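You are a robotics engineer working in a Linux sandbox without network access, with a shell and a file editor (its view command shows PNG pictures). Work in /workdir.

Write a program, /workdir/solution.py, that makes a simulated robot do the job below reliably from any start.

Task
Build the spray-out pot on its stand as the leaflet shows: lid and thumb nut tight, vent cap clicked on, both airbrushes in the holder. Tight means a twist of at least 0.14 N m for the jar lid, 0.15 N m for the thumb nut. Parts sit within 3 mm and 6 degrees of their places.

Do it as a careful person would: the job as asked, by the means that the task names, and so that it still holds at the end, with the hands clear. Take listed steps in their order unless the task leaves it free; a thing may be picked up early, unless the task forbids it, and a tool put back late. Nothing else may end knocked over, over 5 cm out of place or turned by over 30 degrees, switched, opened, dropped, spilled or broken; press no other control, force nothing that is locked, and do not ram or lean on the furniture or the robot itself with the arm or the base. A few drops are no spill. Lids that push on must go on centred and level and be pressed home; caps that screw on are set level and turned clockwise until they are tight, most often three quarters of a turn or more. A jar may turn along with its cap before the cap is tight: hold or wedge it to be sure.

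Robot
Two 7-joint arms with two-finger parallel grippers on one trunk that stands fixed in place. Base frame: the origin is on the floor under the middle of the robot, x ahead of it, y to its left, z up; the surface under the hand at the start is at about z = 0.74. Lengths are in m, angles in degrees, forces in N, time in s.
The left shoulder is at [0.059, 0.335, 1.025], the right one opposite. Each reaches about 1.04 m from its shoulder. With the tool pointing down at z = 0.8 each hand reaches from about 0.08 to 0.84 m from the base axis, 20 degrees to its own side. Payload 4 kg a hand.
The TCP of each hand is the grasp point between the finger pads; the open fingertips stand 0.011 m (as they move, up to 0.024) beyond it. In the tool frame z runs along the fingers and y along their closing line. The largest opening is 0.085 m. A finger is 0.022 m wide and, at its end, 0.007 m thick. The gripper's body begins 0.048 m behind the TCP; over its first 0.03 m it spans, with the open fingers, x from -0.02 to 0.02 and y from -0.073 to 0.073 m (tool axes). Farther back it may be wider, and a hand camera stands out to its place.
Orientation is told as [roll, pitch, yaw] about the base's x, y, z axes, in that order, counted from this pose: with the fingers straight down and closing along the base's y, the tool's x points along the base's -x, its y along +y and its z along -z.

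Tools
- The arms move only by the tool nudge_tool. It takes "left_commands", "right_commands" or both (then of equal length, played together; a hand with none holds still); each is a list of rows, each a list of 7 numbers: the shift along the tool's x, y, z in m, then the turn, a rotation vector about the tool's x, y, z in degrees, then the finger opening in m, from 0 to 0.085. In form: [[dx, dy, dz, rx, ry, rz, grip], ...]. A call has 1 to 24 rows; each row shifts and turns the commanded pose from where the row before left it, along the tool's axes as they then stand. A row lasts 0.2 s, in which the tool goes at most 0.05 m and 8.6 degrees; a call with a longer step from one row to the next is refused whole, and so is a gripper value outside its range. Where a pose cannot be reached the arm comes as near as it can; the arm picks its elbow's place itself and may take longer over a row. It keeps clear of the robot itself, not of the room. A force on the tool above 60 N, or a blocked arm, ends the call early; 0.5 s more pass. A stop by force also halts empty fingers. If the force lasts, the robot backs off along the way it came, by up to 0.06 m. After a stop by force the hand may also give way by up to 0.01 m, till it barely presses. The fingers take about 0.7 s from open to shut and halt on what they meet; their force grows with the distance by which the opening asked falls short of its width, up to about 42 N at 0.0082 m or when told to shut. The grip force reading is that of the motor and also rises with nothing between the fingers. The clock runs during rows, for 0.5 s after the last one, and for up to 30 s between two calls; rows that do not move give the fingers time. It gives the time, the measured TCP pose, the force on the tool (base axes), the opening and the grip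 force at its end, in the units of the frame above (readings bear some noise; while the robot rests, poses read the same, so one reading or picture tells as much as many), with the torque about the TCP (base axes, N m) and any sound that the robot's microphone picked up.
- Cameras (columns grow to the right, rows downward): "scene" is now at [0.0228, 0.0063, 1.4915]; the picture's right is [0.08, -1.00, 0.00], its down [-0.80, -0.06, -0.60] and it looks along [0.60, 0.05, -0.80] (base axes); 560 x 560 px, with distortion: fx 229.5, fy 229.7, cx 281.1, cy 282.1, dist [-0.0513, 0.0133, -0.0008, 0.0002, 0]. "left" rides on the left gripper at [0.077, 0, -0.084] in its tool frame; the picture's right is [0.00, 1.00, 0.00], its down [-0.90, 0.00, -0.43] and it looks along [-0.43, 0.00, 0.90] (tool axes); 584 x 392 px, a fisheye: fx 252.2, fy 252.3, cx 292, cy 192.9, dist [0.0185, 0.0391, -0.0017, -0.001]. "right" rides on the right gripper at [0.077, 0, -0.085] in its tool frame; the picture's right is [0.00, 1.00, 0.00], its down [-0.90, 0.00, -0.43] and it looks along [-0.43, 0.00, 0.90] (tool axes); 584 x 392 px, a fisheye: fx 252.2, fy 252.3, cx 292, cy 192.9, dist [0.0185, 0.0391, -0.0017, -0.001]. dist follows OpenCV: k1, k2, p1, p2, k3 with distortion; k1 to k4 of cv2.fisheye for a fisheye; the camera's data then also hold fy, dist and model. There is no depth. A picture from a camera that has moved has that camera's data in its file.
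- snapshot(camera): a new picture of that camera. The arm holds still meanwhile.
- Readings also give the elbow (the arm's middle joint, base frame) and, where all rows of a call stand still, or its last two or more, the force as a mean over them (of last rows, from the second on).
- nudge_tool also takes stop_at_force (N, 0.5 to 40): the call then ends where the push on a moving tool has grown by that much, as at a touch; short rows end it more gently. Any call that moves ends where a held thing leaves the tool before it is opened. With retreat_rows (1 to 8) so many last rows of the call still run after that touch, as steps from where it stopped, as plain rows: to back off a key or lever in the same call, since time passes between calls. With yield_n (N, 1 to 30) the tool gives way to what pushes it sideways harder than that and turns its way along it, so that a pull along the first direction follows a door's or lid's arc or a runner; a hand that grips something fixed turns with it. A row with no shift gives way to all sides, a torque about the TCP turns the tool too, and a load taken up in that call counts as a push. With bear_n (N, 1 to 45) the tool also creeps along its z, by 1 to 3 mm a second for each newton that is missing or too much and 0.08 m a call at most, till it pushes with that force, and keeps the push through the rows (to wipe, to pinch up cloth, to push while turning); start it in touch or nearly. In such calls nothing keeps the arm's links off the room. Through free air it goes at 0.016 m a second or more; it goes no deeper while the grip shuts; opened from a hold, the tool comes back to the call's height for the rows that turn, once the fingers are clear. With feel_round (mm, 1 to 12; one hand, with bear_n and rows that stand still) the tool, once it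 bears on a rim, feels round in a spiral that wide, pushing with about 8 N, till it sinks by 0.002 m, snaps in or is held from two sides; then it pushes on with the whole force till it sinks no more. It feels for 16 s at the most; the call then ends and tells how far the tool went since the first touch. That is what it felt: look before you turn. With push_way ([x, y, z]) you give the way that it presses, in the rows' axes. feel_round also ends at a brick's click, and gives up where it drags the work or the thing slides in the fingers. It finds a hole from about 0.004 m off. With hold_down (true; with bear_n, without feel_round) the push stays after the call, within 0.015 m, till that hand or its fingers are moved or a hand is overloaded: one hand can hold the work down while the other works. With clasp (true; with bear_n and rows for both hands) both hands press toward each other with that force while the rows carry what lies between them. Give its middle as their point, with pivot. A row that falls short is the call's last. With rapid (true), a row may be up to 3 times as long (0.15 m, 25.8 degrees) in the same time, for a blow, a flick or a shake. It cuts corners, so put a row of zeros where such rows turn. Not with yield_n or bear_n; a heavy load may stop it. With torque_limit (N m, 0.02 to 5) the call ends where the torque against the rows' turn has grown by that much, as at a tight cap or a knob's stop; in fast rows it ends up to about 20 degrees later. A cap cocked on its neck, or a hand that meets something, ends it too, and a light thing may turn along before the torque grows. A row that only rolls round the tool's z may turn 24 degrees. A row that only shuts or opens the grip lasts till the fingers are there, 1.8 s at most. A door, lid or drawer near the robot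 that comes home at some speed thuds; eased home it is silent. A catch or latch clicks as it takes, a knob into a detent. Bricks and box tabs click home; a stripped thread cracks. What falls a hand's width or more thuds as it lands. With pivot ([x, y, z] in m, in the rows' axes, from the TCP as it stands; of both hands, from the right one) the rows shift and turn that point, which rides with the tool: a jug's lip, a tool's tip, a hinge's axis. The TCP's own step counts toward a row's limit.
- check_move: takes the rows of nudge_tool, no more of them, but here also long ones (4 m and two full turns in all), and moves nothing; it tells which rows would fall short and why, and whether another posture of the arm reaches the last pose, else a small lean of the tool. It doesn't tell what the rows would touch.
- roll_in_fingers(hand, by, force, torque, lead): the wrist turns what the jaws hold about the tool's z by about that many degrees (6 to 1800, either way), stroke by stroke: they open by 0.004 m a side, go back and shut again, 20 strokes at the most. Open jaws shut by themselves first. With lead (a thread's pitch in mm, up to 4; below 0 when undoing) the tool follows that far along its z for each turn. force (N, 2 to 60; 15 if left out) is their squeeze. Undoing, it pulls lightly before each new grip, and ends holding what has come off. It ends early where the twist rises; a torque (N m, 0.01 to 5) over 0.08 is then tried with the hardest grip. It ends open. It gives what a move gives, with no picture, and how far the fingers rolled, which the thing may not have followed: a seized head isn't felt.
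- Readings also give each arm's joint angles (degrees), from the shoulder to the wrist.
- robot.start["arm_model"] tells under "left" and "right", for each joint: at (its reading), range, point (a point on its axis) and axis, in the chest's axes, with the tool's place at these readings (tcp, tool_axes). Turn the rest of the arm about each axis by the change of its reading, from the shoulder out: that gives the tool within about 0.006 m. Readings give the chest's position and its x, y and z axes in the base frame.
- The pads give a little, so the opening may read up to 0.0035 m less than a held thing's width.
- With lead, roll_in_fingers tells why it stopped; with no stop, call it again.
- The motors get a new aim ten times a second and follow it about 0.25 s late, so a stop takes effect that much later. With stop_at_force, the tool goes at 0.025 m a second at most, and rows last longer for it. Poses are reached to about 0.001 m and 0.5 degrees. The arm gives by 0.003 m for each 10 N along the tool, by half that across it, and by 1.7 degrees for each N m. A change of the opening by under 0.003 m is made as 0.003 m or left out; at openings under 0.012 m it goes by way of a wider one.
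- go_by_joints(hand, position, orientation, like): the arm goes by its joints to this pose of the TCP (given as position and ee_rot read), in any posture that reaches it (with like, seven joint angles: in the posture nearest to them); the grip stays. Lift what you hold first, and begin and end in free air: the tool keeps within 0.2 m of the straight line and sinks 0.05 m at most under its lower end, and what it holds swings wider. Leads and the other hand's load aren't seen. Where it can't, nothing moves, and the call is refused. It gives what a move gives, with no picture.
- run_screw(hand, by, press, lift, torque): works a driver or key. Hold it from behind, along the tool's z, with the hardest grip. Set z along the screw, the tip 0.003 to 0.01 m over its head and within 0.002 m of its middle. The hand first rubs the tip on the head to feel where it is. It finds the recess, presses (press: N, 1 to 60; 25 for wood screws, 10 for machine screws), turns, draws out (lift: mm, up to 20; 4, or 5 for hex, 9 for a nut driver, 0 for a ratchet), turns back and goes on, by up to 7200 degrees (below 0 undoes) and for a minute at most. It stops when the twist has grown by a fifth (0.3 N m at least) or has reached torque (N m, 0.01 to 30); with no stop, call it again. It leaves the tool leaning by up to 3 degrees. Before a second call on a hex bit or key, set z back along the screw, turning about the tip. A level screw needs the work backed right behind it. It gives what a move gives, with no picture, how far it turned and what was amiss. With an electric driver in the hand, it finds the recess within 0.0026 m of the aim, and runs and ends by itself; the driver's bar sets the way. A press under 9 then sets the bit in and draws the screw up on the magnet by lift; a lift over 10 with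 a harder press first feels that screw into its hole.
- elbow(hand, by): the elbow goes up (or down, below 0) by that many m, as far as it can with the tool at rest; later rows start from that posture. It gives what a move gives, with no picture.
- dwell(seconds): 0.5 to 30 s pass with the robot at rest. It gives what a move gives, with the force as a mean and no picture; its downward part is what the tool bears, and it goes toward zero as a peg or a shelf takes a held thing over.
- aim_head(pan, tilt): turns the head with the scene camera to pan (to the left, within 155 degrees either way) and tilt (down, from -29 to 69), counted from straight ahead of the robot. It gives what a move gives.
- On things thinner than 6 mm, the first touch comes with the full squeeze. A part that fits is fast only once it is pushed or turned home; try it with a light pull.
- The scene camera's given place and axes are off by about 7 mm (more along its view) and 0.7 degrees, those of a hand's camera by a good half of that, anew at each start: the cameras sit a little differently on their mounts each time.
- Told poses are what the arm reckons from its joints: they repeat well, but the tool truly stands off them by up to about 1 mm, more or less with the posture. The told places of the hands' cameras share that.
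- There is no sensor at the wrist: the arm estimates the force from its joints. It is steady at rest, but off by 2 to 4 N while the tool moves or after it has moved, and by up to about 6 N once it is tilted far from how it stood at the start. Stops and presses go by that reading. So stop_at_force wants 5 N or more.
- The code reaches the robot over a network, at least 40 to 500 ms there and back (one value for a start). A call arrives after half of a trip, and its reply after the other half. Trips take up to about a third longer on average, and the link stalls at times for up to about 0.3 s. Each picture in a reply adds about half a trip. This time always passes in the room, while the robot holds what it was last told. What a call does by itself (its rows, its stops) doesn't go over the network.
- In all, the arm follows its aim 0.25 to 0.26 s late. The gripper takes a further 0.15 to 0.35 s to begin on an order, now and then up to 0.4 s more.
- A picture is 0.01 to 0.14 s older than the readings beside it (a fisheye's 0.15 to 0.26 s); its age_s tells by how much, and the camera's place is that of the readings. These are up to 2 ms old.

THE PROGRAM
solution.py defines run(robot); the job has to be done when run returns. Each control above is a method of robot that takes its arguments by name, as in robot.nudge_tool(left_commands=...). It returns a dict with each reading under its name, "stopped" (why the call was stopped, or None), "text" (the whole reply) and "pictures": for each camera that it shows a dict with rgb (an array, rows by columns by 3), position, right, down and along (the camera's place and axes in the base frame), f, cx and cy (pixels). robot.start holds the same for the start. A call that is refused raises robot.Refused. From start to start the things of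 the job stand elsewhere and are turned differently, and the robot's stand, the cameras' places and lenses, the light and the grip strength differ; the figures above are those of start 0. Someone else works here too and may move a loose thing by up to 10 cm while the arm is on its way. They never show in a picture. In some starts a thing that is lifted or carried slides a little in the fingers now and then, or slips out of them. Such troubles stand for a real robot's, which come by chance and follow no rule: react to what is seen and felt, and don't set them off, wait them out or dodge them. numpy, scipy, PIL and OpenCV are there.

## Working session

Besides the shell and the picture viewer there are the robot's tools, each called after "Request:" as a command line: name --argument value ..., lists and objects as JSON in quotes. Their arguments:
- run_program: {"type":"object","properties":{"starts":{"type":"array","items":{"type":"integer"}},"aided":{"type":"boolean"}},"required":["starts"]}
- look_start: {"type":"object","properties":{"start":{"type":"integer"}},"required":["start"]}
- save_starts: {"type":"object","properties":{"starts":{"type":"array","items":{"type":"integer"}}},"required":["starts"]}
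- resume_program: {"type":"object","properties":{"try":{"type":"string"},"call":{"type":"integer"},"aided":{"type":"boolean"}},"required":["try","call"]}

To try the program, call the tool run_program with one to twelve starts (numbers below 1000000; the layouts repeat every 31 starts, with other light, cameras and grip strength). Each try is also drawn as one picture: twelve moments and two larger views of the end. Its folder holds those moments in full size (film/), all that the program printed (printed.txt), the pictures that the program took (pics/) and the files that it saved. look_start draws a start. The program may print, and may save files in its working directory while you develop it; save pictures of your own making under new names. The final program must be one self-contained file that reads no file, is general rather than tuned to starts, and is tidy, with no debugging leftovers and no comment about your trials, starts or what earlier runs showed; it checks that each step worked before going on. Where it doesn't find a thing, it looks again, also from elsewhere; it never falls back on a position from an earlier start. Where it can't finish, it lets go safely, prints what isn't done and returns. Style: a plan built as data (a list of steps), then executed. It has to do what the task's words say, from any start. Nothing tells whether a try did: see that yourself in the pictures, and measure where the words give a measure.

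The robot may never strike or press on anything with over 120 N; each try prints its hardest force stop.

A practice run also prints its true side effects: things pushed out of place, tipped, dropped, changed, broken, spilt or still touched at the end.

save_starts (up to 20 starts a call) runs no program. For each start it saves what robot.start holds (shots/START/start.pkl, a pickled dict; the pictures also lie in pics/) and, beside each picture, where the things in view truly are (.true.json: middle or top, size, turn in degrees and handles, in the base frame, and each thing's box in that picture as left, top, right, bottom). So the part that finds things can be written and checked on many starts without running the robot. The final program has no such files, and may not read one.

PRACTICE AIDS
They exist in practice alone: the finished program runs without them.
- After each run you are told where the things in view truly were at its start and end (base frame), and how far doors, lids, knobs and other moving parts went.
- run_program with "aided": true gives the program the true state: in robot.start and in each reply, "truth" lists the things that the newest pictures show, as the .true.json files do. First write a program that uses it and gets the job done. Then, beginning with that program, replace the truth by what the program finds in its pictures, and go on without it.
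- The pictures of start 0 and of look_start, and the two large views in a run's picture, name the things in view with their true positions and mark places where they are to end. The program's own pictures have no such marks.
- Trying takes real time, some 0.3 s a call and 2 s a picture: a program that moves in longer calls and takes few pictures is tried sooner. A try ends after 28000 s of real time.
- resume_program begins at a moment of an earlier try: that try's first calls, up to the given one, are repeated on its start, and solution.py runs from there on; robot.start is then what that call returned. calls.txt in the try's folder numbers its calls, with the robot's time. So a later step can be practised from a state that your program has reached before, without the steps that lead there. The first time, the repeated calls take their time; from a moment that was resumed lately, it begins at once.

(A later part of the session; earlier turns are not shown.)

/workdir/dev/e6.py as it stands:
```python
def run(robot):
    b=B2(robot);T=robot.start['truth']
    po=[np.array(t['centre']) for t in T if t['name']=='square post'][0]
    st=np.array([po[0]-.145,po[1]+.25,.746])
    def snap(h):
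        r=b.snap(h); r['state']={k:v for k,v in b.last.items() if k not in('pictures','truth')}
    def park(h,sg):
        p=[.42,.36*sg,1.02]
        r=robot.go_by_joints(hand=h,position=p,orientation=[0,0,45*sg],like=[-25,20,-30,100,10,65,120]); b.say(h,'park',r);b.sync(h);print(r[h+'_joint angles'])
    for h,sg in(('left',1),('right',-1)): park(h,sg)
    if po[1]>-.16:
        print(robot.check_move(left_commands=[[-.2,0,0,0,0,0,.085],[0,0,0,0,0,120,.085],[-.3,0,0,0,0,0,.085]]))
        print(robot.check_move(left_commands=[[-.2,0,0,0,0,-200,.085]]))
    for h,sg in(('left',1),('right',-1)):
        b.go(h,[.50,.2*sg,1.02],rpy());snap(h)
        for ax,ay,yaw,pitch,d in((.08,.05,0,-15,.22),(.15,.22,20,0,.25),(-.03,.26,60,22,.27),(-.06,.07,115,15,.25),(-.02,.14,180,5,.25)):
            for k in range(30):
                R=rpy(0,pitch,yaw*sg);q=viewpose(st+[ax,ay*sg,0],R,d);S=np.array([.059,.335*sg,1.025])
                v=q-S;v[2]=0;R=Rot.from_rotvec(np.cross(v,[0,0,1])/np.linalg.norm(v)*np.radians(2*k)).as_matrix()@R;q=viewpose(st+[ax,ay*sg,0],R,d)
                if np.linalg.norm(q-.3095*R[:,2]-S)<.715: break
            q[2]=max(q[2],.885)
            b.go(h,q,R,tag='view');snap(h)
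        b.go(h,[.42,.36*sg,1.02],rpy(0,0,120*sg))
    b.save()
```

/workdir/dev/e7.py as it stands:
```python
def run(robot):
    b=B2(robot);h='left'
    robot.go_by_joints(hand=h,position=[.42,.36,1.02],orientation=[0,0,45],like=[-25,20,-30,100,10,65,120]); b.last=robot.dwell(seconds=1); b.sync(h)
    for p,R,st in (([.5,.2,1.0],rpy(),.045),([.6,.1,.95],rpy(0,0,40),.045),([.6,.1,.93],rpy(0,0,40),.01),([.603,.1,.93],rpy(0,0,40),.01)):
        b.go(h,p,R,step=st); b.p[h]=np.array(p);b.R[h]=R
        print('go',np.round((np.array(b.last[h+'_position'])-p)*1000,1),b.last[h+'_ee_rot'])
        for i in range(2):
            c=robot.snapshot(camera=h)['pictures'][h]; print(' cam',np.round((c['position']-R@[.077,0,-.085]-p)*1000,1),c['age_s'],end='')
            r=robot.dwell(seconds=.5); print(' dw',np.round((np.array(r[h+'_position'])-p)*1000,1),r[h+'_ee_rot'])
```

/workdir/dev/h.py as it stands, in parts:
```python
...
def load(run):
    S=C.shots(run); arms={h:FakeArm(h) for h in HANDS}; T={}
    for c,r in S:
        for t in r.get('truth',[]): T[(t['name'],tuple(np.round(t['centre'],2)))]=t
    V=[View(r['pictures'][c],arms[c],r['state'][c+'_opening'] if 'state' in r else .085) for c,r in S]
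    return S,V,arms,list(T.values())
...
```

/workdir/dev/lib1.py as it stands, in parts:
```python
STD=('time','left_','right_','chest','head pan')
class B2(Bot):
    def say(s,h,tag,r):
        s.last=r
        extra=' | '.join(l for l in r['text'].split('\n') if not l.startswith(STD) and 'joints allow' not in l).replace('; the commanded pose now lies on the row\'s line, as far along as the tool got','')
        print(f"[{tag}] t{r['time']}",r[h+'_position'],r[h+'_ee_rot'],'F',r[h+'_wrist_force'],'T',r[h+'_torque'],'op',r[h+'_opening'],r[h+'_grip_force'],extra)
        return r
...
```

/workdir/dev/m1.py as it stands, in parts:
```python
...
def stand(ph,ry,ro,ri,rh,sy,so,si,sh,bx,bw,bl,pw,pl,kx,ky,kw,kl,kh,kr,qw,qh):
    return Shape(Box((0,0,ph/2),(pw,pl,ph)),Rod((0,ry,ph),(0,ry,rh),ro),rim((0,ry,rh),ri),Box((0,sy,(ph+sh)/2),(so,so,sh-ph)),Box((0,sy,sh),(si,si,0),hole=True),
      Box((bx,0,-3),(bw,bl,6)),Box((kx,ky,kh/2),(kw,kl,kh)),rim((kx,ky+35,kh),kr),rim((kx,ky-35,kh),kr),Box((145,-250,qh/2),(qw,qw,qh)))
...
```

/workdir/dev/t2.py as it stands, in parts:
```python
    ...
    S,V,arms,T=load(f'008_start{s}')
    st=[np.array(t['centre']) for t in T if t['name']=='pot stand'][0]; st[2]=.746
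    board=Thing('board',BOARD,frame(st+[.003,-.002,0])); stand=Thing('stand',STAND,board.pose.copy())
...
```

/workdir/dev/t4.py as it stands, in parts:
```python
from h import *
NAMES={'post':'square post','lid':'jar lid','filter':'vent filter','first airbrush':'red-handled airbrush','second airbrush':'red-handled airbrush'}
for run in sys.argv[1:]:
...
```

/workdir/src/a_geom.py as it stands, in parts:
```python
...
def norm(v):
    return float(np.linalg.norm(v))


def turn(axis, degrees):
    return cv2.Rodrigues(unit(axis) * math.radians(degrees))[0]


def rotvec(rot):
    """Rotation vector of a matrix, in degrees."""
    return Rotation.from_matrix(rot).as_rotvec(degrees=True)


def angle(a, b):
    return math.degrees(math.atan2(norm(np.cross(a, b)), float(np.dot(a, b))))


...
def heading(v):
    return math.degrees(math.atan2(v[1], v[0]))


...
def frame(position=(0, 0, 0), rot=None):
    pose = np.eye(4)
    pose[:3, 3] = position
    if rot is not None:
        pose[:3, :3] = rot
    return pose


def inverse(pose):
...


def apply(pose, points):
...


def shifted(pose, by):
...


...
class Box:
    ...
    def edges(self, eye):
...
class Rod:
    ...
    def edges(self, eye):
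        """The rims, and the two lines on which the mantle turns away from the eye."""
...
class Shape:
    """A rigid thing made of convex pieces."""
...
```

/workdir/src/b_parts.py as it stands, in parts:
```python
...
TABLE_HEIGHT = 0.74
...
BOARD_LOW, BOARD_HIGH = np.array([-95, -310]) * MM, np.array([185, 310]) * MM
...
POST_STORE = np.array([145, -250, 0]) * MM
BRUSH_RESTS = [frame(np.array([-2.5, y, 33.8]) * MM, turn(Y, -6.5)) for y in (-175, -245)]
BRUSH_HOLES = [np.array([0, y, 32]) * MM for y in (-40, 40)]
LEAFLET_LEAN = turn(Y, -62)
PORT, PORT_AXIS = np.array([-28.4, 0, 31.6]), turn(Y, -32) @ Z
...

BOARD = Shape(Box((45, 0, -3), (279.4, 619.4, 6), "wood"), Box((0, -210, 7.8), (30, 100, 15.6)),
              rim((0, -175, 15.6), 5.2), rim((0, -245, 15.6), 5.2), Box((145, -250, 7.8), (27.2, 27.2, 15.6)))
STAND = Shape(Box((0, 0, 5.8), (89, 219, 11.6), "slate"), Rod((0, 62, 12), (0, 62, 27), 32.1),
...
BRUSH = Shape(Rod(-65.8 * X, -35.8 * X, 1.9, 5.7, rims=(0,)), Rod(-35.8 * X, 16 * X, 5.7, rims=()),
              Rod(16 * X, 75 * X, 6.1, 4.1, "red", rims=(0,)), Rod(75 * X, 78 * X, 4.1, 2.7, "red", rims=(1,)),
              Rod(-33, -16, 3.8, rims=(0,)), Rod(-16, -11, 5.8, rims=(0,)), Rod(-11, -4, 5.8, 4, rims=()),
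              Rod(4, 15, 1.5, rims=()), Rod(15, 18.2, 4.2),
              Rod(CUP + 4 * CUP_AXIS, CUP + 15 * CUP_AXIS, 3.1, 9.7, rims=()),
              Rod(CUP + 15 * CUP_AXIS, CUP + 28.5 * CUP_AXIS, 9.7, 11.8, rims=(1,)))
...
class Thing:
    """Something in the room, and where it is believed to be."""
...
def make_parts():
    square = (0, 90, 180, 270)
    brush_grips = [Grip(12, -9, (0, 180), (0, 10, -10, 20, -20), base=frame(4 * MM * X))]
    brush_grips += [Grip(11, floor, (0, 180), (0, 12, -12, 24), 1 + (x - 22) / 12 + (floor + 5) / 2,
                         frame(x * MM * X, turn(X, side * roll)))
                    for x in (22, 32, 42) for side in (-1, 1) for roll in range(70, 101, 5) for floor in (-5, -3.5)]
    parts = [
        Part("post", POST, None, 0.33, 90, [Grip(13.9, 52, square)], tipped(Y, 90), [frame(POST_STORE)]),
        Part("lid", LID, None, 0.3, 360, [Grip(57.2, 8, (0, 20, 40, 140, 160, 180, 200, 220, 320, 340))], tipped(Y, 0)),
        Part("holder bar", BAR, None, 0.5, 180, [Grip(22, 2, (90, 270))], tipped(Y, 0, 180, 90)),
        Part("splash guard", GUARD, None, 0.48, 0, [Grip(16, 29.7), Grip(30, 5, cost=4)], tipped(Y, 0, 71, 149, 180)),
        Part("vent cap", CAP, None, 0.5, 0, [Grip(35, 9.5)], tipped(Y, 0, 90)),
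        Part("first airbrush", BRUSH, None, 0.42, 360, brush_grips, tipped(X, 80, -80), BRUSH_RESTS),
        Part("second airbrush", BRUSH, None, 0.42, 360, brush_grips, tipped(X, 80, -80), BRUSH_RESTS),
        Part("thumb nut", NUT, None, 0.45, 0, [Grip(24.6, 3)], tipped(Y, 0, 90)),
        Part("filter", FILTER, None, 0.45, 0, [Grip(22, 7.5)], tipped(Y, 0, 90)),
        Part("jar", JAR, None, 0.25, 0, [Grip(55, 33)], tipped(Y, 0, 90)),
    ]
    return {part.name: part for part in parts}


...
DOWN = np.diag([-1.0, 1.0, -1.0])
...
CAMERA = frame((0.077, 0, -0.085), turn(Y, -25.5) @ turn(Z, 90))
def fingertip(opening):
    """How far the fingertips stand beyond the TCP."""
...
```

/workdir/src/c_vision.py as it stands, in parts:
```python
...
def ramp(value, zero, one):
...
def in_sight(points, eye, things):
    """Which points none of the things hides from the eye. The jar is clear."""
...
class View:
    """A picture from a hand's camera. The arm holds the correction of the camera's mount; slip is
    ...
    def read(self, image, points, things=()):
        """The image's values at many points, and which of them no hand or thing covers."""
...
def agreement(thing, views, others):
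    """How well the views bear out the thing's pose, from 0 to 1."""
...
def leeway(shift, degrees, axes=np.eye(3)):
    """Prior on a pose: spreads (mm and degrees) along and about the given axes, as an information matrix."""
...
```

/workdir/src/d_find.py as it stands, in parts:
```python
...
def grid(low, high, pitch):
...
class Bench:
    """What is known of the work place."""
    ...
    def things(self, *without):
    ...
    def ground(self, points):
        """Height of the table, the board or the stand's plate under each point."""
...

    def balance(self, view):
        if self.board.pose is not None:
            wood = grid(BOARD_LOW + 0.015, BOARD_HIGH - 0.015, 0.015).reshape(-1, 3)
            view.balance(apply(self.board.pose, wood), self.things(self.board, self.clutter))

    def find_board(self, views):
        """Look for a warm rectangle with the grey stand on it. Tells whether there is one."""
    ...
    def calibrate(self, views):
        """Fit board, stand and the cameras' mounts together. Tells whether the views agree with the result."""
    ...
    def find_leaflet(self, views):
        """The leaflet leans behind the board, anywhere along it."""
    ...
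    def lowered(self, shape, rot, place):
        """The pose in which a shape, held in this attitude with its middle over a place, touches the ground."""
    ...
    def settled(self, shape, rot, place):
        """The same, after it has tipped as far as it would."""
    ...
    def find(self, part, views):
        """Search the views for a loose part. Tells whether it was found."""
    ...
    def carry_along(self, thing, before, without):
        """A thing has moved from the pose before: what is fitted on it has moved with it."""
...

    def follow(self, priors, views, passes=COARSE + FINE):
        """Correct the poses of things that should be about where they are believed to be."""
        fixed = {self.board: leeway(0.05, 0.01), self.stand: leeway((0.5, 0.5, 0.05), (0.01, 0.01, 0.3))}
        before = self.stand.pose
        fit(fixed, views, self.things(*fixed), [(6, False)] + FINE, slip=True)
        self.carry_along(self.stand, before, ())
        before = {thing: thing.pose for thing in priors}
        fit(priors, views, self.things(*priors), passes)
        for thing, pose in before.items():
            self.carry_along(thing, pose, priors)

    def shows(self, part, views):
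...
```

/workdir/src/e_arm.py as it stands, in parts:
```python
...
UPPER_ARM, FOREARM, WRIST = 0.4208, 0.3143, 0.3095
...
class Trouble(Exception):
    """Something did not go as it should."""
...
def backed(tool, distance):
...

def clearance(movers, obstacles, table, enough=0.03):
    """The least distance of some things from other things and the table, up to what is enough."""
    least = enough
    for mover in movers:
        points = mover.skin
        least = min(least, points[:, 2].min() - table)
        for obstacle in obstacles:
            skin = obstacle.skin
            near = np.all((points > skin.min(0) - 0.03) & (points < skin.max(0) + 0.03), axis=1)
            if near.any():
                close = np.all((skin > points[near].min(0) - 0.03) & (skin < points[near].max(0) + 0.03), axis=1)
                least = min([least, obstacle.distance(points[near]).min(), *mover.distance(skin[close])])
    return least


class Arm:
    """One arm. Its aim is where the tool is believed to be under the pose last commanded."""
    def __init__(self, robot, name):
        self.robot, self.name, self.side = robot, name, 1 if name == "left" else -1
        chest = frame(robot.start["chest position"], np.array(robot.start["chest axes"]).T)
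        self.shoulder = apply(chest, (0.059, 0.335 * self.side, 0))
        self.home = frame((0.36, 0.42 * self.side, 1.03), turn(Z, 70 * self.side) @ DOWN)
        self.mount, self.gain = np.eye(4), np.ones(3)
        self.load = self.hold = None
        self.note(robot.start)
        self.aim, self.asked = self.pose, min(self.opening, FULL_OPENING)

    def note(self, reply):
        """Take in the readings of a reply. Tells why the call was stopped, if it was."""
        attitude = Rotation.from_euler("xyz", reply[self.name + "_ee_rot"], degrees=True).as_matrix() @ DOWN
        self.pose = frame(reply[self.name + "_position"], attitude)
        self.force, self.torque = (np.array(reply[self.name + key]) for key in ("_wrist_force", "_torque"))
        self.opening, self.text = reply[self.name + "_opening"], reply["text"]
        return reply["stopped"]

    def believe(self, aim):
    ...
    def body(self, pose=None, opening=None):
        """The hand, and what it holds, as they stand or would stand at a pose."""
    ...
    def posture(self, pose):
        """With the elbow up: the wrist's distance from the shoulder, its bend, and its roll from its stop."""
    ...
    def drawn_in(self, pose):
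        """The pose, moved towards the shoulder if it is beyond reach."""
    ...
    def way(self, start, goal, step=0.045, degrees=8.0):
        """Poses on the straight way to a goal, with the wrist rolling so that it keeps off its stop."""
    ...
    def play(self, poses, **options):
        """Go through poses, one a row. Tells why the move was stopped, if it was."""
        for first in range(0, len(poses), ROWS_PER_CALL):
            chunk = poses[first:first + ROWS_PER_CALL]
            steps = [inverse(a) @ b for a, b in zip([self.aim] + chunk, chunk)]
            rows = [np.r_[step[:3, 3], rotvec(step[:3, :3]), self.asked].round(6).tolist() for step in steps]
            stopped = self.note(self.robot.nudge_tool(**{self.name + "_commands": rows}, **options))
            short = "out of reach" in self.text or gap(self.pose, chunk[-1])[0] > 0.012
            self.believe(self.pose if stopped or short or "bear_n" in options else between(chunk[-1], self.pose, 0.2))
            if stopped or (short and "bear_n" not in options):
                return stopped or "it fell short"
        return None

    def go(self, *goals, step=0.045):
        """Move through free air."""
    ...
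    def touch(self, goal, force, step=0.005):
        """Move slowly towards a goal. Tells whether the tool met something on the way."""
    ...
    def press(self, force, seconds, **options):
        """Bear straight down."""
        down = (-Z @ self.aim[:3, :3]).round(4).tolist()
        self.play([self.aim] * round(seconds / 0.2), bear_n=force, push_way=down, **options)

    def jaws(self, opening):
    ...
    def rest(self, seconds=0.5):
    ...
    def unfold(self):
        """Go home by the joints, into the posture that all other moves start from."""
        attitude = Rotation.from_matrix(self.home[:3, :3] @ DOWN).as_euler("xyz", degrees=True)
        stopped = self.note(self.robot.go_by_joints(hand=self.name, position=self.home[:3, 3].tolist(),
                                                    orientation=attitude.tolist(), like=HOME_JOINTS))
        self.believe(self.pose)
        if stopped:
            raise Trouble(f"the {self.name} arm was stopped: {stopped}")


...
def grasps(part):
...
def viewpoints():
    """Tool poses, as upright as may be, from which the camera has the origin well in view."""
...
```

```bash
cd /workdir && python3 - <<'EOF'
p='src/b_parts.py'; s=open(p).read()
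s=s.replace('''BOARD = Shape(Box((45, 0, -3), (279.4, 619.4, 6), "wood"), Box((0, -210, 7.8), (30, 100, 15.6)),
              rim((0, -175, 15.6), 5.2), rim((0, -245, 15.6), 5.2), Box((145, -250, 7.8), (27.2, 27.2, 15.6)))''',
'''BLOCKS = Shape(Box((0, -210, 7.8), (30, 100, 15.6)), rim((0, -175, 15.6), 5.2), rim((0, -245, 15.6), 5.2),
               Box((145, -250, 7.8), (27.2, 27.2, 15.6)))
BOARD = Shape(Box((45, 0, -3), (279.4, 619.4, 6), "wood"), *BLOCKS.pieces)''')
s=s.replace("BRUSH_HOLES = [np.array([0, y, 32]) * MM for y in (-40, 40)]\n","")
open(p,'w').write(s)
p='src/e_arm.py'; s=open(p).read()
s=s.replace('''def clearance(movers, obstacles, table, enough=0.03):
    """The least distance of some things from other things and the table, up to what is enough."""
    least = enough
''','''def clearance(movers, obstacles):
    """The least distance of some things from others; beyond 3 cm it is not told."""
    least = 0.03
''').replace("        least = min(least, points[:, 2].min() - table)\n","")
open(p,'w').write(s)
p='src/d_find.py'; s=open(p).read()
s=s.replace('''    def follow(self, priors, views, passes=COARSE + FINE):
        """Correct the poses of things that should be about where they are believed to be."""
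        fixed''','''    def register(self, views):
        """Correct the poses of new views, and that of the stand, by the board's and the stand's edges."""
        fixed''').replace('''        self.carry_along(self.stand, before, ())
''','''        self.carry_along(self.stand, before, ())

    def follow(self, priors, views, passes=COARSE + FINE):
        """Correct the poses of things that should be about where they are believed to be."""
''')
s=s.replace('''    def balance(self, view):''','''    def height(self, things):
        """How far the lowest point of these things is over the ground."""
        points = np.vstack([thing.skin for thing in things])
        return float(np.min(points[:, 2] - self.ground(points)))

    def obstacles(self, *without):
        return self.things(self.board, *without) + [Thing("blocks", BLOCKS, self.board.pose)]

    def balance(self, view):''')
open(p,'w').write(s)
EOF
cat > src/f_work.py <<'EOF'


# ---------------------------------------------------------------- moving, looking, picking up

SURVEY = [((0.08, 0.05), 0, -15, 0.22), ((0.15, 0.22), 20, 0, 0.25), ((-0.03, 0.26), 60, 22, 0.27),
          ((-0.06, 0.07), 115, 15, 0.25), ((-0.02, 0.14), 180, 5, 0.25)]
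TRAVEL_MARGIN = 0.015


@dataclass
class Move:
    """How a part gets from where it is to a target."""
    cost: float
    arm: Arm
    grasp: Grasp
    opening: float
    target: np.ndarray


def alike(pose, period):
    """The poses that differ from this one by turns of period degrees about its z; for 0, a dozen."""
    return [pose @ frame(rot=turn(Z, yaw)) for yaw in range(0, 360, period or 30)]


def standoff(part, grasp):
    """How far the hand has to back away for its fingers to be well clear of the part."""
    return FULL_REACH - apply(inverse(grasp), part.shape.corners)[:, 2].min() + 0.018


FULL_REACH = fingertip(0.012)


class Worker:
    """The robot at the bench."""

    def __init__(self, robot):
        self.robot, self.bench = robot, Bench()
        self.arms = [Arm(robot, name) for name in HANDS]

    def other(self, arm):
        return self.arms[arm is self.arms[0]]

    def room(self, arm, pose, opening=None, without=()):
        """Clearance of a hand and its load from all else but the ground."""
        return clearance(arm.body(pose, opening), self.bench.obstacles(arm.load, *without) + self.other(arm).body())

    def travel(self, arm, goal):
        """Take the hand to a pose by the lowest way that is clear."""
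        def room(pose):
            return min(self.room(arm, pose), self.bench.height(arm.body(pose))) if arm.posture(pose)[0] < 0.727 else 0

        ends, best = (arm.aim, goal), (0.3, None)
        far = norm((goal - arm.aim)[:2, 3]) > 0.04 or gap(*ends)[1] > 25
        for level in (0, 0.045, 0.07, 0.095, 0.12, 0.145, 0.17, 0.2, 0.24)[far:]:
            lifts = [level + TABLE_HEIGHT - min(thing.skin[:, 2].min() for thing in arm.body(end)) for end in ends]
            up, over = (arm.drawn_in(shifted(end, Z * lift)) if lift > 0.004 else end for end, lift in zip(ends, lifts))
            legs = [(arm.aim, up, room(arm.aim)), (up, over, 1 if far else min(map(room, ends))), (over, goal, room(goal))]
            share = min(room(pose) / np.clip(0.85 * need, MM, TRAVEL_MARGIN)
                        for a, b, need in legs if a is not b for pose in arm.way(a, b, 0.02, 12))
            if share > best[0]:
                best = share, [b for a, b, _ in legs if a is not b]
            if share >= 1:
                break
        if best[1] is None:
            raise Trouble(f"the {arm.name} hand has no clear way")
        arm.go(*best[1], step=0.035 if arm.load else 0.047)

    def park(self, arm):
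        if gap(arm.aim, arm.home)[0] > 0.01:
            self.travel(arm, arm.home)

    def look(self, arm, register=True):
        arm.rest()
        picture = self.robot.snapshot(camera=arm.name)["pictures"][arm.name]
        view = View(picture, arm, arm.opening, self.other(arm).body()[:1])
        if register:
            self.bench.balance(view)
            self.bench.register([view])
            arm.believe(view.tool)
        return view

    def look_at(self, thing, arms, earlier=(), elevation=45, distance=0.17):
        """Take a picture of a thing with one of these arms, from another side than the earlier views."""
        options, centre = [], thing.centre
        for arm, pose in itertools.product(arms, viewpoints()):
            eye, pose = apply(pose, CAMERA[:3, 3]), shifted(pose, centre)
            apart = arm.side * (apply(pose, -WRIST * Z) - apply(self.other(arm).aim, -WRIST * Z))[1]
            cost = arm.strain(pose) if apart > 0.2 else math.inf
            if cost < math.inf:
                cost += abs(90 - angle(eye, Z) - elevation) / 20 + abs(norm(eye) - distance) / 0.06
                cost += angle(pose[:3, 2], -Z) / 40 + norm((pose - arm.aim)[:3, 3]) / 0.3
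                cost += abs(arm.posture(pose)[2] - arm.posture(arm.aim)[2]) / 150
                cost += sum(max(65 - angle(eye, view.pose[:3, 3] - centre), 0) / 15 for view in earlier)
                options.append((cost, arm, pose))
        best, points = (math.inf, None, None), thing.skin[::3]
        for cost, arm, pose in sorted(options, key=lambda option: option[0]):
            if cost >= best[0]:
                break
            eye, hand = apply(pose, CAMERA[:3, 3]), self.other(arm).body()[:1]
            cost += 6 * (1 - in_sight(points, eye, self.bench.things(thing) + hand).mean())
            if (cost < best[0] and self.room(arm, pose) > 0.025 and self.bench.height(arm.body(pose)) > 0.045):
                best = cost, arm, pose
        if best[1] is None:
            raise Trouble(f"there is no view of the {thing.name}")
        self.travel(*best[1:])
        return self.look(best[1])

    def tour(self, register):
        """Pictures of the whole board from many sides, with each hand."""
        views = []
        for arm in self.arms:
            self.park(self.other(arm))
            for (x, y), yaw, pitch, distance in SURVEY:
                target = apply(self.bench.board.pose, (x, y * arm.side, 0))
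                for lean in range(0, 60, 2):
                    rot = turn(np.cross(target - arm.shoulder, Z), lean) @ turn(Z, yaw * arm.side) @ turn(Y, pitch) @ DOWN
                    pose = frame(target - rot @ apply(CAMERA, distance * Z), rot)
                    while pose[2, 3] < TABLE_HEIGHT + 0.145 or self.room(arm, pose) < 0.02:
                        pose = shifted(pose, 0.005 * Z)
                    if arm.posture(pose)[0] < 0.715:
                        break
                if arm.strain(pose) < math.inf:
                    self.travel(arm, pose)
                    views.append(self.look(arm, register))
        return views

    def survey(self):
        """Find the board, calibrate the hands' cameras on it and find the parts."""
        bench, views = self.bench, []
        for arm in self.arms:
            arm.unfold()
        for x, y in ((0.5, 0.2), (0.4, 0.4), (0.6, 0.15)):
            for arm in self.arms:
                arm.go(frame((x, y * arm.side, TABLE_HEIGHT + 0.28), turn(Z, 20 * arm.side) @ DOWN))
                views.append(self.look(arm, register=False))
            if bench.find_board(views):
                break
        else:
            raise Trouble("the board with the stand is not to be seen")
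        for view in views:
            bench.balance(view)
        bench.find_leaflet(views)
        bench.parts["post"].pose = bench.board.pose @ frame(POST_STORE)
        views += self.tour(register=False)
        if not bench.calibrate(views):
            raise Trouble("the pictures of the stand do not agree")
        bench.find_leaflet(views)
        for part in bench.parts.values():
            bench.find(part, views)

    def search(self, part):
        """Find a part again: near where it last was, else anywhere on the bench."""
        bench, part.support = self.bench, None
        if part.pose is not None:
            place = Thing(part.name, part.shape, bench.lowered(part.shape, part.pose[:3, :3], part.centre))
            part.pose, views = None, []
            for _ in range(3):
                views.append(self.look_at(place, self.arms, views, elevation=60, distance=0.26))
            bench.find(part, views)
        if part.pose is None:
            views = self.tour(register=True)
            for loose in bench.parts.values():
                if loose.support is None and (loose.pose is None or not bench.shows(loose, views)):
                    bench.find(loose, views)
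        if part.pose is None:
            raise Trouble(f"the {part.name} is not to be seen")

    def choose(self, part, targets, lean=180):
        """The best way to take a part to one of the targets, the hand leaning there by no more than lean."""
        options, bench = [], self.bench
        for arm, grasp in itertools.product(self.arms, list(grasps(part))):
            take = part.pose @ grasp.tool
            if take[2, 2] < -0.3:
                cost = grasp.cost + max(arm.strain(take), arm.strain(backed(take, 0.05))) + angle(take[:3, 2], -Z) / 40
                options.append((cost + max(-arm.side * (take[1, 3] + targets[0][1, 3]), -0.1) / 0.2, arm, grasp))
        best, obstacles = Move(math.inf, None, None, 0, None), bench.obstacles(part)

        def crowding(arm, poses, opening):
            hands = [arm.body(pose, opening)[0] for pose in poses]
            room = clearance(hands, obstacles) if bench.height(hands[:1]) > 0.4 * MM else 0
            return 4 * float(ramp(room, 0.012, 0)) ** 2 if room > 1.2 * MM else math.inf

        for cost, arm, grasp in sorted(options, key=lambda option: option[0]):
            if cost >= best.cost:
                break
            strains = [max(arm.strain(t @ grasp.tool), arm.strain(shifted(t, 0.04 * Z) @ grasp.tool))
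                       if angle((t @ grasp.tool)[:3, 2], -Z) <= lean else math.inf for t in targets]
            if cost + min(strains) >= best.cost:
                continue
            take = part.pose @ grasp.tool
            if clearance(arm.body(take, grasp.width + 0.003)[:1], [part]) < -0.3 * MM:
                continue
            approach = [backed(take, back) for back in (0, 0.025, 0.05)]
            extra, opening = min((crowding(arm, approach, grasp.width + spare) + (0.022 - spare) / 0.012,
                                  grasp.width + spare) for spare in (0.022, 0.012))
            roll = arm.posture(take)[2]
            costs = [cost + extra + strain + abs(arm.posture(t @ grasp.tool)[2] - roll) / 200 + abs(roll - arm.posture(arm.aim)[2]) / 300
                     for strain, t in zip(strains, targets)]
            for k in np.argsort(costs):
                if costs[k] >= best.cost:
                    break
                give = targets[k] @ grasp.tool
                total = costs[k] + 0.5 * crowding(arm, [give, backed(give, 0.03)], grasp.width + 0.012)
                if total < best.cost:
                    best = Move(total, arm, grasp, opening, targets[k])
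        return best if best.arm else None

    def pick(self, part, move):
        """Look at the part from just over it, close on it and lift it."""
        arm, bench, grasp = move.arm, self.bench, move.grasp
        self.park(self.other(arm))
        arm.jaws(move.opening)
        self.travel(arm, backed(part.pose @ grasp.tool, standoff(part, grasp.tool)))
        view, before = self.look(arm), part.pose
        bench.follow({part: leeway((4, 4, 0.2), (0.3, 0.3, 4))}, [view])
        if not bench.shows(part, [view]):
            part.pose = before
            raise Trouble(f"the {part.name} is no longer where it was")
        take = part.pose @ grasp.tool
        arm.go(backed(take, standoff(part, grasp.tool) - 0.012))
        if arm.touch(take, 9) and gap(arm.aim, take)[0] > 0.003:
            raise Trouble(f"the fingers met something on their way to the {part.name}")
        arm.jaws(0)
        if abs(arm.opening - grasp.width) > 0.004:
            raise Trouble(f"the fingers did not close on the {part.name}")
        arm.load, arm.hold, part.support = part, inverse(grasp.tool), None
        lift = 0.02
        while lift < 0.06 and clearance(arm.body(shifted(arm.aim, lift * Z))[1:], bench.obstacles(part)) < 0.006:
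            lift += 0.008
        arm.go(shifted(arm.aim, lift * Z), step=0.008)
EOF
cat > src/g_job.py <<'EOF'


# ---------------------------------------------------------------- fitting the parts

@dataclass
class Seat:
    """Where a part belongs: at a place (mm) in the frame of its support, entered from depth mm above."""
    part: str
    support: str
    place: tuple
    depth: float
    threaded: bool = False


class Fitter(Worker):

    def support(self, seat):
        return self.bench.parts.get(seat.support, self.bench.stand)

    def target(self, seat):
        return frame(apply(self.support(seat).pose, np.array(seat.place) * MM),
                     turn(Z, heading(self.support(seat).pose[:3, 0])))

    def free_places(self, part):
        bench = self.bench
        reach = part.shape.radius
        places = apply(bench.board.pose, grid(BOARD_LOW + 0.03, BOARD_HIGH - 0.03, 0.02).reshape(-1, 3))
        skin = np.vstack([thing.skin for thing in bench.obstacles(part)])
        room = np.linalg.norm((places[:, None] - skin)[..., :2], axis=2).min(1) - reach
        room[bench.stand.distance(places + 0.005 * Z) < 0] = 0
        strain = [min(arm.strain(frame(p + 0.06 * Z, turn(Z, 180) @ DOWN)) for arm in self.arms) for p in places]
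        cost = 6 * ramp(room, 0.06, 0) + strain + np.linalg.norm(places - part.centre, axis=1) / 0.2
        return places[np.argsort(cost)[:3]]

    def set_aside(self, part):
        """Stand a part on a free place of the board, from where it can be taken better."""
        targets = [t for place in self.free_places(part) for t in alike(self.bench.lowered(part.shape, np.eye(3), place), 0)]
        move = self.choose(part, targets)
        if move is None:
            targets = [self.bench.settled(part.shape, turn(Z, yaw) @ part.pose[:3, :3], place)
                       for place in self.free_places(part)[:1] for yaw in (180 - heading(part.pose[:3, 2]) + k for k in (-60, 0, 60))]
            move = self.choose(part, targets)
        if move is None:
            raise Trouble(f"the {part.name} cannot be taken where it lies")
        self.pick(part, move)
        arm = move.arm
        give = move.target @ inverse(arm.hold)
        self.travel(arm, shifted(give, 0.02 * Z))
        arm.touch(shifted(give, -0.004 * Z), 6, 0.002)
        self.release(arm)
        views = [self.look(arm)]
        views.append(self.look_at(part, [arm], views))
        self.bench.find(part, views)

    def release(self, arm):
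        part, arm.load = arm.load, None
        arm.jaws(arm.opening + 0.012)
        arm.go(backed(arm.aim, standoff(part, inverse(arm.hold))), step=0.012)

    def sight(self, arm, seat):
        """Measure how the part sits in the hand and where its seat is, with both cameras."""
        bench, part, support = self.bench, arm.load, self.support(seat)
        views = [self.look(arm)]
        views.append(self.look_at(part, [self.other(arm)], views, elevation=30))
        if support is not bench.stand:
            bench.follow({support: leeway((1, 1, 0.3), (0.5, 0.5, 2))}, views, FINE)
        bench.follow({part: leeway((3, 0.5, 3), (1, 6, 1), arm.aim[:3, :3])}, views)
        if not bench.shows(part, views):
            raise Trouble(f"the {part.name} does not sit in the hand as it should")
        arm.hold = inverse(arm.aim) @ part.pose

    def insert(self, arm, seat, yaw):
        part = arm.load

        def tool(height):
            target = self.target(seat) @ frame(rot=turn(Z, yaw))
            return shifted(target, height * MM * Z) @ inverse(arm.hold)

        def proud():
            return (part.pose - self.target(seat))[2, 3] / MM

        self.travel(arm, tool(seat.depth + 22))
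        arm.go(tool(seat.depth + 10))
        self.sight(arm, seat)
        arm.go(tool(seat.depth + 3))
        arm.touch(tool(-5), 6, 0.002)
        if proud() > 2:
            arm.press(10, 1, feel_round=3)
        if proud() > 4:
            raise Trouble(f"the {part.name} does not go home")

    def check(self, arm, seat):
        bench, part = self.bench, self.bench.parts[seat.part]
        views = [self.look(arm), self.look(self.other(arm))]
        bench.follow({part: leeway(3, (4, 4, 6))}, views)
        if not bench.shows(part, views) or gap(part.pose, self.target(seat))[0] > 0.006:
            raise Trouble(f"the {part.name} is not seen in its place")
        part.support = self.support(seat)
        if part.period in (90, 180):
            part.pose = min(alike(part.pose, part.period), key=lambda pose: gap(pose, self.target(seat))[1])

    def put(self, seat):
        part = self.bench.parts[seat.part]
        for _ in range(4):
            if part.pose is None:
                self.search(part)
            target = self.target(seat)
            move = self.choose(part, alike(target, 0 if seat.threaded else part.period), 1 if seat.threaded else 100)
            final = move is not None
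            if not final and part.shape is BRUSH:
                move = self.choose(part, alike(target, 0))
            if move is None:
                self.set_aside(part)
                continue
            self.pick(part, move)
            self.insert(move.arm, seat, heading((inverse(target) @ move.target)[:3, 0]))
            self.release(move.arm)
            self.check(move.arm, seat)
            if final:
                return
        raise Trouble(f"the {part.name} cannot be brought to its place")
EOF
cat > dev/rec.py <<'EOF'


# ======================= DEV WRAPPER =======================
import pickle, time as _time, traceback, base64, zlib
np.set_printoptions(precision=4,suppress=True,linewidth=200)
TN={'post':'square post','lid':'jar lid','filter':'vent filter','first airbrush':'red-handled airbrush','second airbrush':'red-handled airbrush','stand':'pot stand'}
STD=('time','left_','right_','chest','head pan')
LOG=[]
def log(*a): LOG.append(' '.join(str(x) for x in a))
class Rec:
    def __init__(s,robot,n0=0): s.r=robot; s.start=robot.start; s.Refused=robot.Refused; s.calls=[('start',{},s.pack(robot.start))]; s.truth=[]; s.n=n0; s.t=0
    def pack(s,r):
        r=dict(r)
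        if r.get('pictures'): r['pictures']={c:{**p,'rgb':cv2.imencode('.png',np.asarray(p['rgb']),[cv2.IMWRITE_PNG_COMPRESSION,1])[1].tobytes()} for c,p in r['pictures'].items()}
        return r
    def __getattr__(s,name):
        def call(**kw):
            s.n+=1
            try: r=getattr(s.r,name)(**kw)
            except s.Refused as e:
                s.calls.append((name,kw,str(e))); log(f'  #{s.n}',name,'REFUSED',e); raise
            s.calls.append((name,kw,s.pack(r)))
            if name=='snapshot': s.truth=r.get('truth',[]); log(f'  #{s.n} snap',kw['camera']); return r
            s.t=r.get('time',s.t)
            extra=' | '.join(l for l in r['text'].split('\n') if not l.startswith(STD) and 'joints allow' not in l).replace("; the commanded pose now lies on the row's line, as far along as the tool got",'').replace('the force on the tool changed by as much as was asked','TOUCH').replace('; the commanded pose is now the measured one','')
            h=kw.get('hand') or ('left' if 'left_commands' in kw else 'right' if 'right_commands' in kw else None)
            if h and 'time' in r:
                rows=kw.get(h+'_commands',[]); o={k:v for k,v in kw.items() if 'commands' not in k and k not in('hand','push_way','like','position','orientation')}
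                log(f"  #{s.n} t{r['time']} {name[:5]} {h[0]} n{len(rows)}",o or '',r[h+'_position'],r[h+'_ee_rot'],'F',r[h+'_wrist_force'],'T',r[h+'_torque'],'op',r[h+'_opening'],r[h+'_grip_force'],extra)
            elif extra.strip(): log(f'  #{s.n}',name,extra)
            return r
        return call
def truth_of(rec,th):
    c=[t for t in rec.truth if t['name']==TN.get(th.name,th.name)]
    if not c or th.pose is None: return ''
    t=min(c,key=lambda t:norm(t['centre']-th.centre)); return f"err {np.round((th.centre-t['centre'])*1000,1)} true tilt {t['tilt']} yaw {t['yaw']}"
def describe(th): return 'none' if th.pose is None else f"{np.round(th.pose[:3,3]*1000,1)} tilt {angle(th.pose[:3,2],Z):.1f} yaw {heading(th.pose[:3,0]):.1f}"
def after(cls,name,fn):
    old=getattr(cls,name)
    def new(self,*a,**k):
        t=_time.process_time(); r=old(self,*a,**k); fn(self,r,_time.process_time()-t,*a,**k); return r
    setattr(cls,name,new)
REC=None
def instrument():
    after(Bench,'find',lambda b,r,t,p,v,*a,**k: log('FIND',p.name,describe(p),[round(x,2) for x in sorted(x[0] for x in b.trials)[::-1][:3]],truth_of(REC,p),f'{t:.1f}s'))
    after(Bench,'shows',lambda b,r,t,p,v: log('SHOWS',p.name,r,[round(agreement(p,[x],b.things(p)),2) for x in v[:3]],describe(p),truth_of(REC,p)))
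    after(Worker,'choose',lambda w,m,t,p,*a,**k: log('CHOOSE',p.name,m and f"{m.arm.name} cost {m.cost:.1f} open {m.opening:.3f} take-tilt {angle((p.pose@m.grasp.tool)[:3,2],-Z):.0f} give-tilt {angle((m.target@m.grasp.tool)[:3,2],-Z):.0f} tool {np.round(m.grasp.tool[:3,3]*1000,1)} postures {np.round(m.arm.posture(p.pose@m.grasp.tool),3)} {np.round(m.arm.posture(m.target@m.grasp.tool),3)}",f'{t:.1f}s'))
    old=Fitter.sight
    def sight(w,arm,*a,**k):
        h=arm.hold; c=arm.load.shape.centre; r=old(w,arm,*a,**k)
        log('HOLD change',np.round((apply(arm.hold,c)-apply(h,c))*1000,1),np.round(rotvec(arm.hold[:3,:3]@h[:3,:3].T),1),'support',describe(w.support(a[0])) if a else '','stand',describe(w.bench.stand)); return r
    Fitter.sight=sight
def state(w):
    b=w.bench; al=[b.board,b.stand,b.leaflet,b.clutter,*b.parts.values()]
    return dict(poses={t.name:t.pose for t in al},sup={p.name:p.support and p.support.name for p in b.parts.values()},arms=[dict(mount=a.mount,gain=a.gain,aim=a.aim,asked=a.asked,hold=a.hold,load=a.load and a.load.name) for a in w.arms])
def restore(w,s):
    b=w.bench; al={t.name:t for t in [b.board,b.stand,b.leaflet,b.clutter,*b.parts.values()]}
    for n,p in s['poses'].items(): al[n].pose=p
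    for n,p in s['sup'].items(): al[n].support=al.get(p)
    for a,d in zip(w.arms,s['arms']): a.__dict__.update(d); a.load=al.get(d['load'])
EOF
cat > dev/x1.py <<'EOF'
def run(robot):
    global REC
    REC=Rec(robot); instrument(); w=Fitter(REC); CK={}
    steps=[('survey',w.survey)]+[(s.part,lambda s=s:w.put(s)) for s in (Seat('jar','stand',(0,62,12),15),Seat('splash guard','jar',(0,0,42),27),Seat('lid','jar',(0,0,62.5),18,True),
        Seat('post','stand',(0,-58,12),26),Seat('holder bar','post',(0,0,85),22.5),Seat('thumb nut','post',(0,0,101),7,True))]
    try:
        for n,f in steps:
            CK[n]=(REC.n,state(w)); log('=====',n,REC.n)
            try: f()
            except Trouble as e:
                log('TROUBLE',e); print(n,'TROUBLE',e); break
        CK['end']=(REC.n,state(w))
    except Exception: log(traceback.format_exc()); print(traceback.format_exc()[-600:])
    finally:
        open('log.txt','w').write('\n'.join(LOG)); pickle.dump(REC.calls,open('calls.pkl','wb')); pickle.dump(CK,open('ck.pkl','wb'))
EOF
cat > dev/t7.py <<'EOF'
from h import *
exec(open('rec.py').read())
# dry run of planning with a kinematic fake robot
class Fake:
    class Refused(Exception): pass
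    def __init__(s,st): s.start=st
S,V,arms,T=load(sys.argv[1]); st=dict(S[0][1]['state']); w=Fitter(Fake(st)); b=w.bench; REC=Rec(Fake(st)); instrument()
b.find_board([V[0],V[6]]); b.calibrate(V); b.find_leaflet(V)
for p in b.parts.values(): b.find(p,V)
for a in w.arms: a.aim=a.home; print(a.posture(a.home))
for seat in (Seat('jar','stand',(0,62,12),15),Seat('splash guard','jar',(0,0,42),27),Seat('lid','jar',(0,0,58),18,True),Seat('filter','lid',(0,0,26),6),Seat('vent cap','lid',(0,0,27),15),
        Seat('post','stand',(0,-58,12),26),Seat('holder bar','post',(0,0,85),22.5),Seat('thumb nut','post',(0,0,97),7,True),Seat('first airbrush','holder bar',(0,40,32),17),Seat('second airbrush','holder bar',(0,-40,32),17)):
    p=b.parts[seat.part]; t=w.target(seat)
    m=w.choose(p,alike(t,0 if seat.threaded else p.period),1 if seat.threaded else 100)
    if not m and p.shape is BRUSH: m=w.choose(p,alike(t,0))
    if m:
        a=m.arm; a.opening=m.opening; t0=time.process_time()
        a.go=lambda *g,step=0,a=a: (log('  go',[x[:3,3] for x in g],sum(len(a.way(u,v,step)) for u,v in zip([a.aim,*g],g))),a.believe(g[-1]))
        w.travel(a,backed(p.pose@m.grasp.tool,standoff(p,m.grasp.tool))); a.load=p;a.hold=inverse(m.grasp.tool);a.opening=m.grasp.width;a.believe(shifted(p.pose@m.grasp.tool,.03*Z))
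        w.travel(a,shifted(m.target,Z*MM*(seat.depth+10))@m.grasp.tool); t1=time.process_time()
        w.look=lambda a: log('  look',a.name,a.posture(a.aim),apply(a.aim,CAMERA[:3,3])-p.centre)
        class FV: pose=a.aim@CAMERA
        w.look_at(p,[w.other(a)],[FV],30); log('  time',t1-t0,time.process_time()-t1)
        a.load=None
        for a in w.arms: a.aim=a.home
    p.pose=t
print('\n'.join(l for l in LOG if not l.startswith('FIND')))
EOF
cd dev; python3 t7.py 008_start7
```

```text
(0.44360445218685546, 70.33479935001155, 54.243399314990654)
(0.443642772960408, 70.33521169273445, 305.79186925106825)Traceback (most recent call last):
  File "/workdir/dev/t7.py", line 23, in <module>
    w.look_at(p,[w.other(a)],[FV],30); log('  time',t1-t0,time.process_time()-t1)
    ~~~~~~~~~^^^^^^^^^^^^^^^^^^^^^^^^
  File "/workdir/src/f_work.py", line 105, in look_at
    self.travel(*best[1:])
    ~~~~~~~~~~~^^^^^^^^^^^
  File "/workdir/src/f_work.py", line 66, in travel
    arm.go(*best[1], step=0.035 if arm.load else 0.047)
    ~~~~~~^^^^^^^^^^^^^^^^^^^^^^^^^^^^^^^^^^^^^^^^^^^^^
  File "/workdir/src/e_arm.py", line 126, in go
    stopped = self.play([pose for a, b in zip(stops, goals) for pose in self.way(a, b, step)])
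  File "/workdir/src/e_arm.py", line 116, in play
    stopped = self.note(self.robot.nudge_tool(**{self.name + "_commands": rows}, **options))
                        ^^^^^^^^^^^^^^^^^^^^^
AttributeError: 'Fake' object has no attribute 'nudge_tool'
```

```bash
cd /workdir/dev; python3 - <<'EOF'
s=open('t7.py').read()
s=s.replace("a.go=lambda *g,step=0,a=a:","Arm.go=lambda a,*g,step=0:")
open('t7.py','w').write(s)
EOF
python3 t7.py 008_start7 | cut -c1-200; python3 t7.py 008_start0 | grep CHOOSE
```

```text
(0.44360445218685546, 70.33479935001155, 54.243399314990654)
(0.443642772960408, 70.33521169273445, 305.79186925106825)
CHOOSE jar left cost 1.6 open 0.077 take-tilt 2 give-tilt 12 tool [-1.7  0.  54.8] postures [  0.699  73.99  179.172] [  0.477  29.199 162.865] 0.1s
  go [array([0.761 , 0.3787, 0.8603])] 15
  go [array([0.7631, 0.3791, 0.869 ]), array([0.5614, 0.1629, 0.8648]), array([0.5614, 0.1629, 0.8379])] 12
  go [array([0.4427, 0.0635, 0.8825])] 105
  look right (0.3368067255608557, 24.54311439958806, 255.1628141309228) [-0.1178 -0.2041  0.1099]
  time 0.14380546600000343 1.3377573839999997
CHOOSE splash guard left cost 0.5 open 0.038 take-tilt 0 give-tilt 0 tool [ 0.   0.  53.8] postures [ 0.443 36.013 51.295] [ 0.55  55.085 48.858] 0.7s
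  go [array([0.4886, 0.4014, 0.8262])] 6
  go [array([0.4886, 0.4014, 0.9138]), array([0.5629, 0.162 , 0.9138]), array([0.5629, 0.162 , 0.8909])] 12
  go [array([0.5878, 0.054 , 0.8582])] 12
  look right (0.6397112889237218, 74.15591321861639, 270.4802922162969) [ 0.0651 -0.1128  0.1093]
  time 0.196272816000004 0.10732588399999798
CHOOSE lid left cost -0.1 open 0.079 take-tilt 0 give-tilt 0 tool [ 0.   0.  27.5] postures [  0.529  43.655 135.261] [  0.548  53.662 128.858] 0.1s
  go [array([0.5811, 0.4009, 0.8228])] 10
  go [array([0.5811, 0.4009, 0.8875]), array([0.5629, 0.162 , 0.8875]), array([0.5629, 0.162 , 0.8716])] 11
  go [array([0.565 , 0.0175, 0.8832])] 11
  look right (0.520872482300994, 54.542457107042814, 306.70391438136915) [-0.     -0.1609  0.135 ]
  time 0.19999582100000168 0.151026023
CHOOSE filter left cost 2.1 open 0.044 take-tilt 21 give-tilt 12 tool [ 1.8 -1.8 33.2] postures [ 0.434 28.731 46.935] [ 0.586 67.996 53.047] 1.1s
  go [array([0.4424, 0.0488, 0.8166]), array([0.4424, 0.0488, 0.8002])] 18
  go [array([0.4514, 0.0523, 0.9199]), array([0.5647, 0.1638, 0.9178]), array([0.5647, 0.1638, 0.8913])] 20
  go [array([0.4928, 0.0745, 0.8635])] 37
  look right (0.3684480208248348, 32.37564762103667, 333.38831180134736) [-0.0651 -0.1128  0.1093]
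  time 0.2534700620000052 0.25025249899999835
CHOOSE vent cap left cost -0.2 open 0.057 take-tilt 0 give-tilt 0 tool [ 0.   0.  32.5] postures [ 0.637 60.568 59.541] [ 0.556 58.131 48.858] 0.3s
  go [array([0.6908, 0.282 , 0.8076])] 9
  go [array([0.6908, 0.282 , 0.9175]), array([0.5629, 0.162 , 0.9175]), array([0.5629, 0.162 , 0.9006])] 11
  go [array([0.5905, 0.0184, 0.951 ])] 18
  look right (0.633955783933591, 76.5468833877244, 168.64117735749824) [ 0.1178 -0.2041  0.1099]
  time 0.2229565270000009 0.13991683200000438
CHOOSE post right cost -0.2 open 0.036 take-tilt 0 give-tilt 0 tool [ 0.   0.  76.1] postures [  0.682  73.576 253.895] [  0.64   66.184 233.085] 0.1s
  go [array([ 0.7074, -0.1504,  0.8954])] 10
  go [array([ 0.7074, -0.1504,  0.8861]), array([0.5627, 0.042 , 0.8861]), array([0.5627, 0.042 , 0.8703])] 9
  go [array([0.5041, 0.1956, 0.9031])] 20
  look left (0.40444975885904183, 55.92404881590237, 127.90304332675986) [0.     0.2356 0.1099]
  time 0.1252034540000011 0.2030045339999944
CHOOSE holder bar right cost 1.7 open 0.044 take-tilt 12 give-tilt 12 tool [-0.  -2.5 27.7] postures [  0.683  61.478 232.501] [  0.61   58.278 244.083] 0.0s
  go [array([ 0.7126, -0.0328,  0.8133])] 13
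  go [array([ 0.7156, -0.0249,  0.9127]), array([0.5627, 0.0395, 0.9127]), array([0.5627, 0.0395, 0.9033])] 10
  go [array([0.5041, 0.1502, 0.9177])] 21
  look left (0.39987362131288773, 53.30914923710031, 131.20106037452402) [0.     0.1903 0.0887]
  time 0.21756455100000238 0.14575769900000068
CHOOSE thumb nut right cost 0.2 open 0.047 take-tilt 0 give-tilt 0 tool [ 0.   0.  26.8] postures [  0.661  64.619 249.165] [  0.651  72.38  233.085] 0.5s
  go [array([ 0.6779, -0.1102,  0.8026])] 11
  go [array([ 0.6779, -0.1102,  0.9118]), array([0.5627, 0.042 , 0.9118]), array([0.5627, 0.042 , 0.8989])] 11
  go [array([0.5041, 0.1956, 0.9347])] 20
  look left (0.4116423342294612, 58.09167870649471, 133.7339766677205) [0.     0.2356 0.1099]
  time 0.22910978499999857 0.21226435500000207
CHOOSE first airbrush left cost 6.3 open 0.033 take-tilt 10 give-tilt 85 tool [44.6 20.8  1.8] postures [  0.67   56.67  153.233] [  0.629  98.641 311.162] 0.9s
  go [array([ 0.5286, -0.2023,  0.81  ]), array([ 0.5286, -0.2023,  0.8038])] 16
  go [array([ 0.5307, -0.2076,  0.9724]), array([0.6074, 0.1028, 0.9989]), array([0.6074, 0.1028, 0.9039])] 47
  go [array([0.5599, 0.0072, 0.9575])] 11
  look right (0.5593371912789431, 48.414079794054906, 295.6815045360714) [-0.0844 -0.0488  0.1393]
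  time 0.9612972990000017 0.17544765199999546
CHOOSE second airbrush None 2.0s
CHOOSE second airbrush right cost 3.2 open 0.033 take-tilt 11 give-tilt 85 tool [29.4 20.8  1.8] postures [  0.427  29.322 204.986] [  0.552  90.518 241.5  ] 1.3s
  go [array([ 0.4369, -0.1196,  0.8164])] 9
  go [array([ 0.4434, -0.126 ,  0.8891]), array([ 0.5332, -0.0187,  0.9189]), array([ 0.5332, -0.0187,  0.9039])] 26
  go [array([0.5277, 0.0884, 0.9903])] 8
  look left (0.5109044037928601, 49.48833459577036, 54.01716931958596) [-0.1043  0.0602  0.172 ]
  time 0.2940496789999969 0.29836400399999974
CHOOSE jar left cost -0.4 open 0.077 take-tilt 0 give-tilt 0 tool [ 0.  0. 53.] postures [ 0.588 54.488 65.931] [ 0.625 61.552 56.044] 0.3s
CHOOSE splash guard None 0.1s
CHOOSE lid left cost -0.4 open 0.079 take-tilt 0 give-tilt 0 tool [ 0.   0.  27.5] postures [ 0.566 48.739 56.281] [ 0.631 65.532 66.044] 0.1s
CHOOSE filter left cost 3.2 open 0.044 take-tilt 1 give-tilt 24 tool [ 5.4 -0.  33.8] postures [  0.463  36.438 190.034] [  0.654  78.065 247.686] 1.4s
CHOOSE vent cap right cost 2.4 open 0.057 take-tilt 12 give-tilt 12 tool [-2.  -1.2 34.3] postures [  0.708  64.801 186.314] [  0.635  56.808 172.912] 0.1s
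CHOOSE post right cost 1.4 open 0.036 take-tilt 12 give-tilt 12 tool [-2.6  0.  77.9] postures [  0.646  53.868 170.192] [  0.573  45.227 144.854] 0.0s
CHOOSE holder bar right cost 4.4 open 0.044 take-tilt 36 give-tilt 36 tool [ 0.   8.2 27.8] postures [  0.697  65.937 274.22 ] [  0.569  55.976 287.586] 0.1s
CHOOSE thumb nut None 0.1s
CHOOSE first airbrush right cost 1.3 open 0.034 take-tilt 7 give-tilt 0 tool [ 4.   0.  15.1] postures [  0.53   38.99  170.039] [  0.666  75.967 150.268] 0.1s
CHOOSE second airbrush left cost 6.0 open 0.034 take-tilt 27 give-tilt 20 tool [-0.5  0.  17.5] postures [ 0.658 49.729 66.223] [ 0.643 56.629 51.322] 0.2s
```

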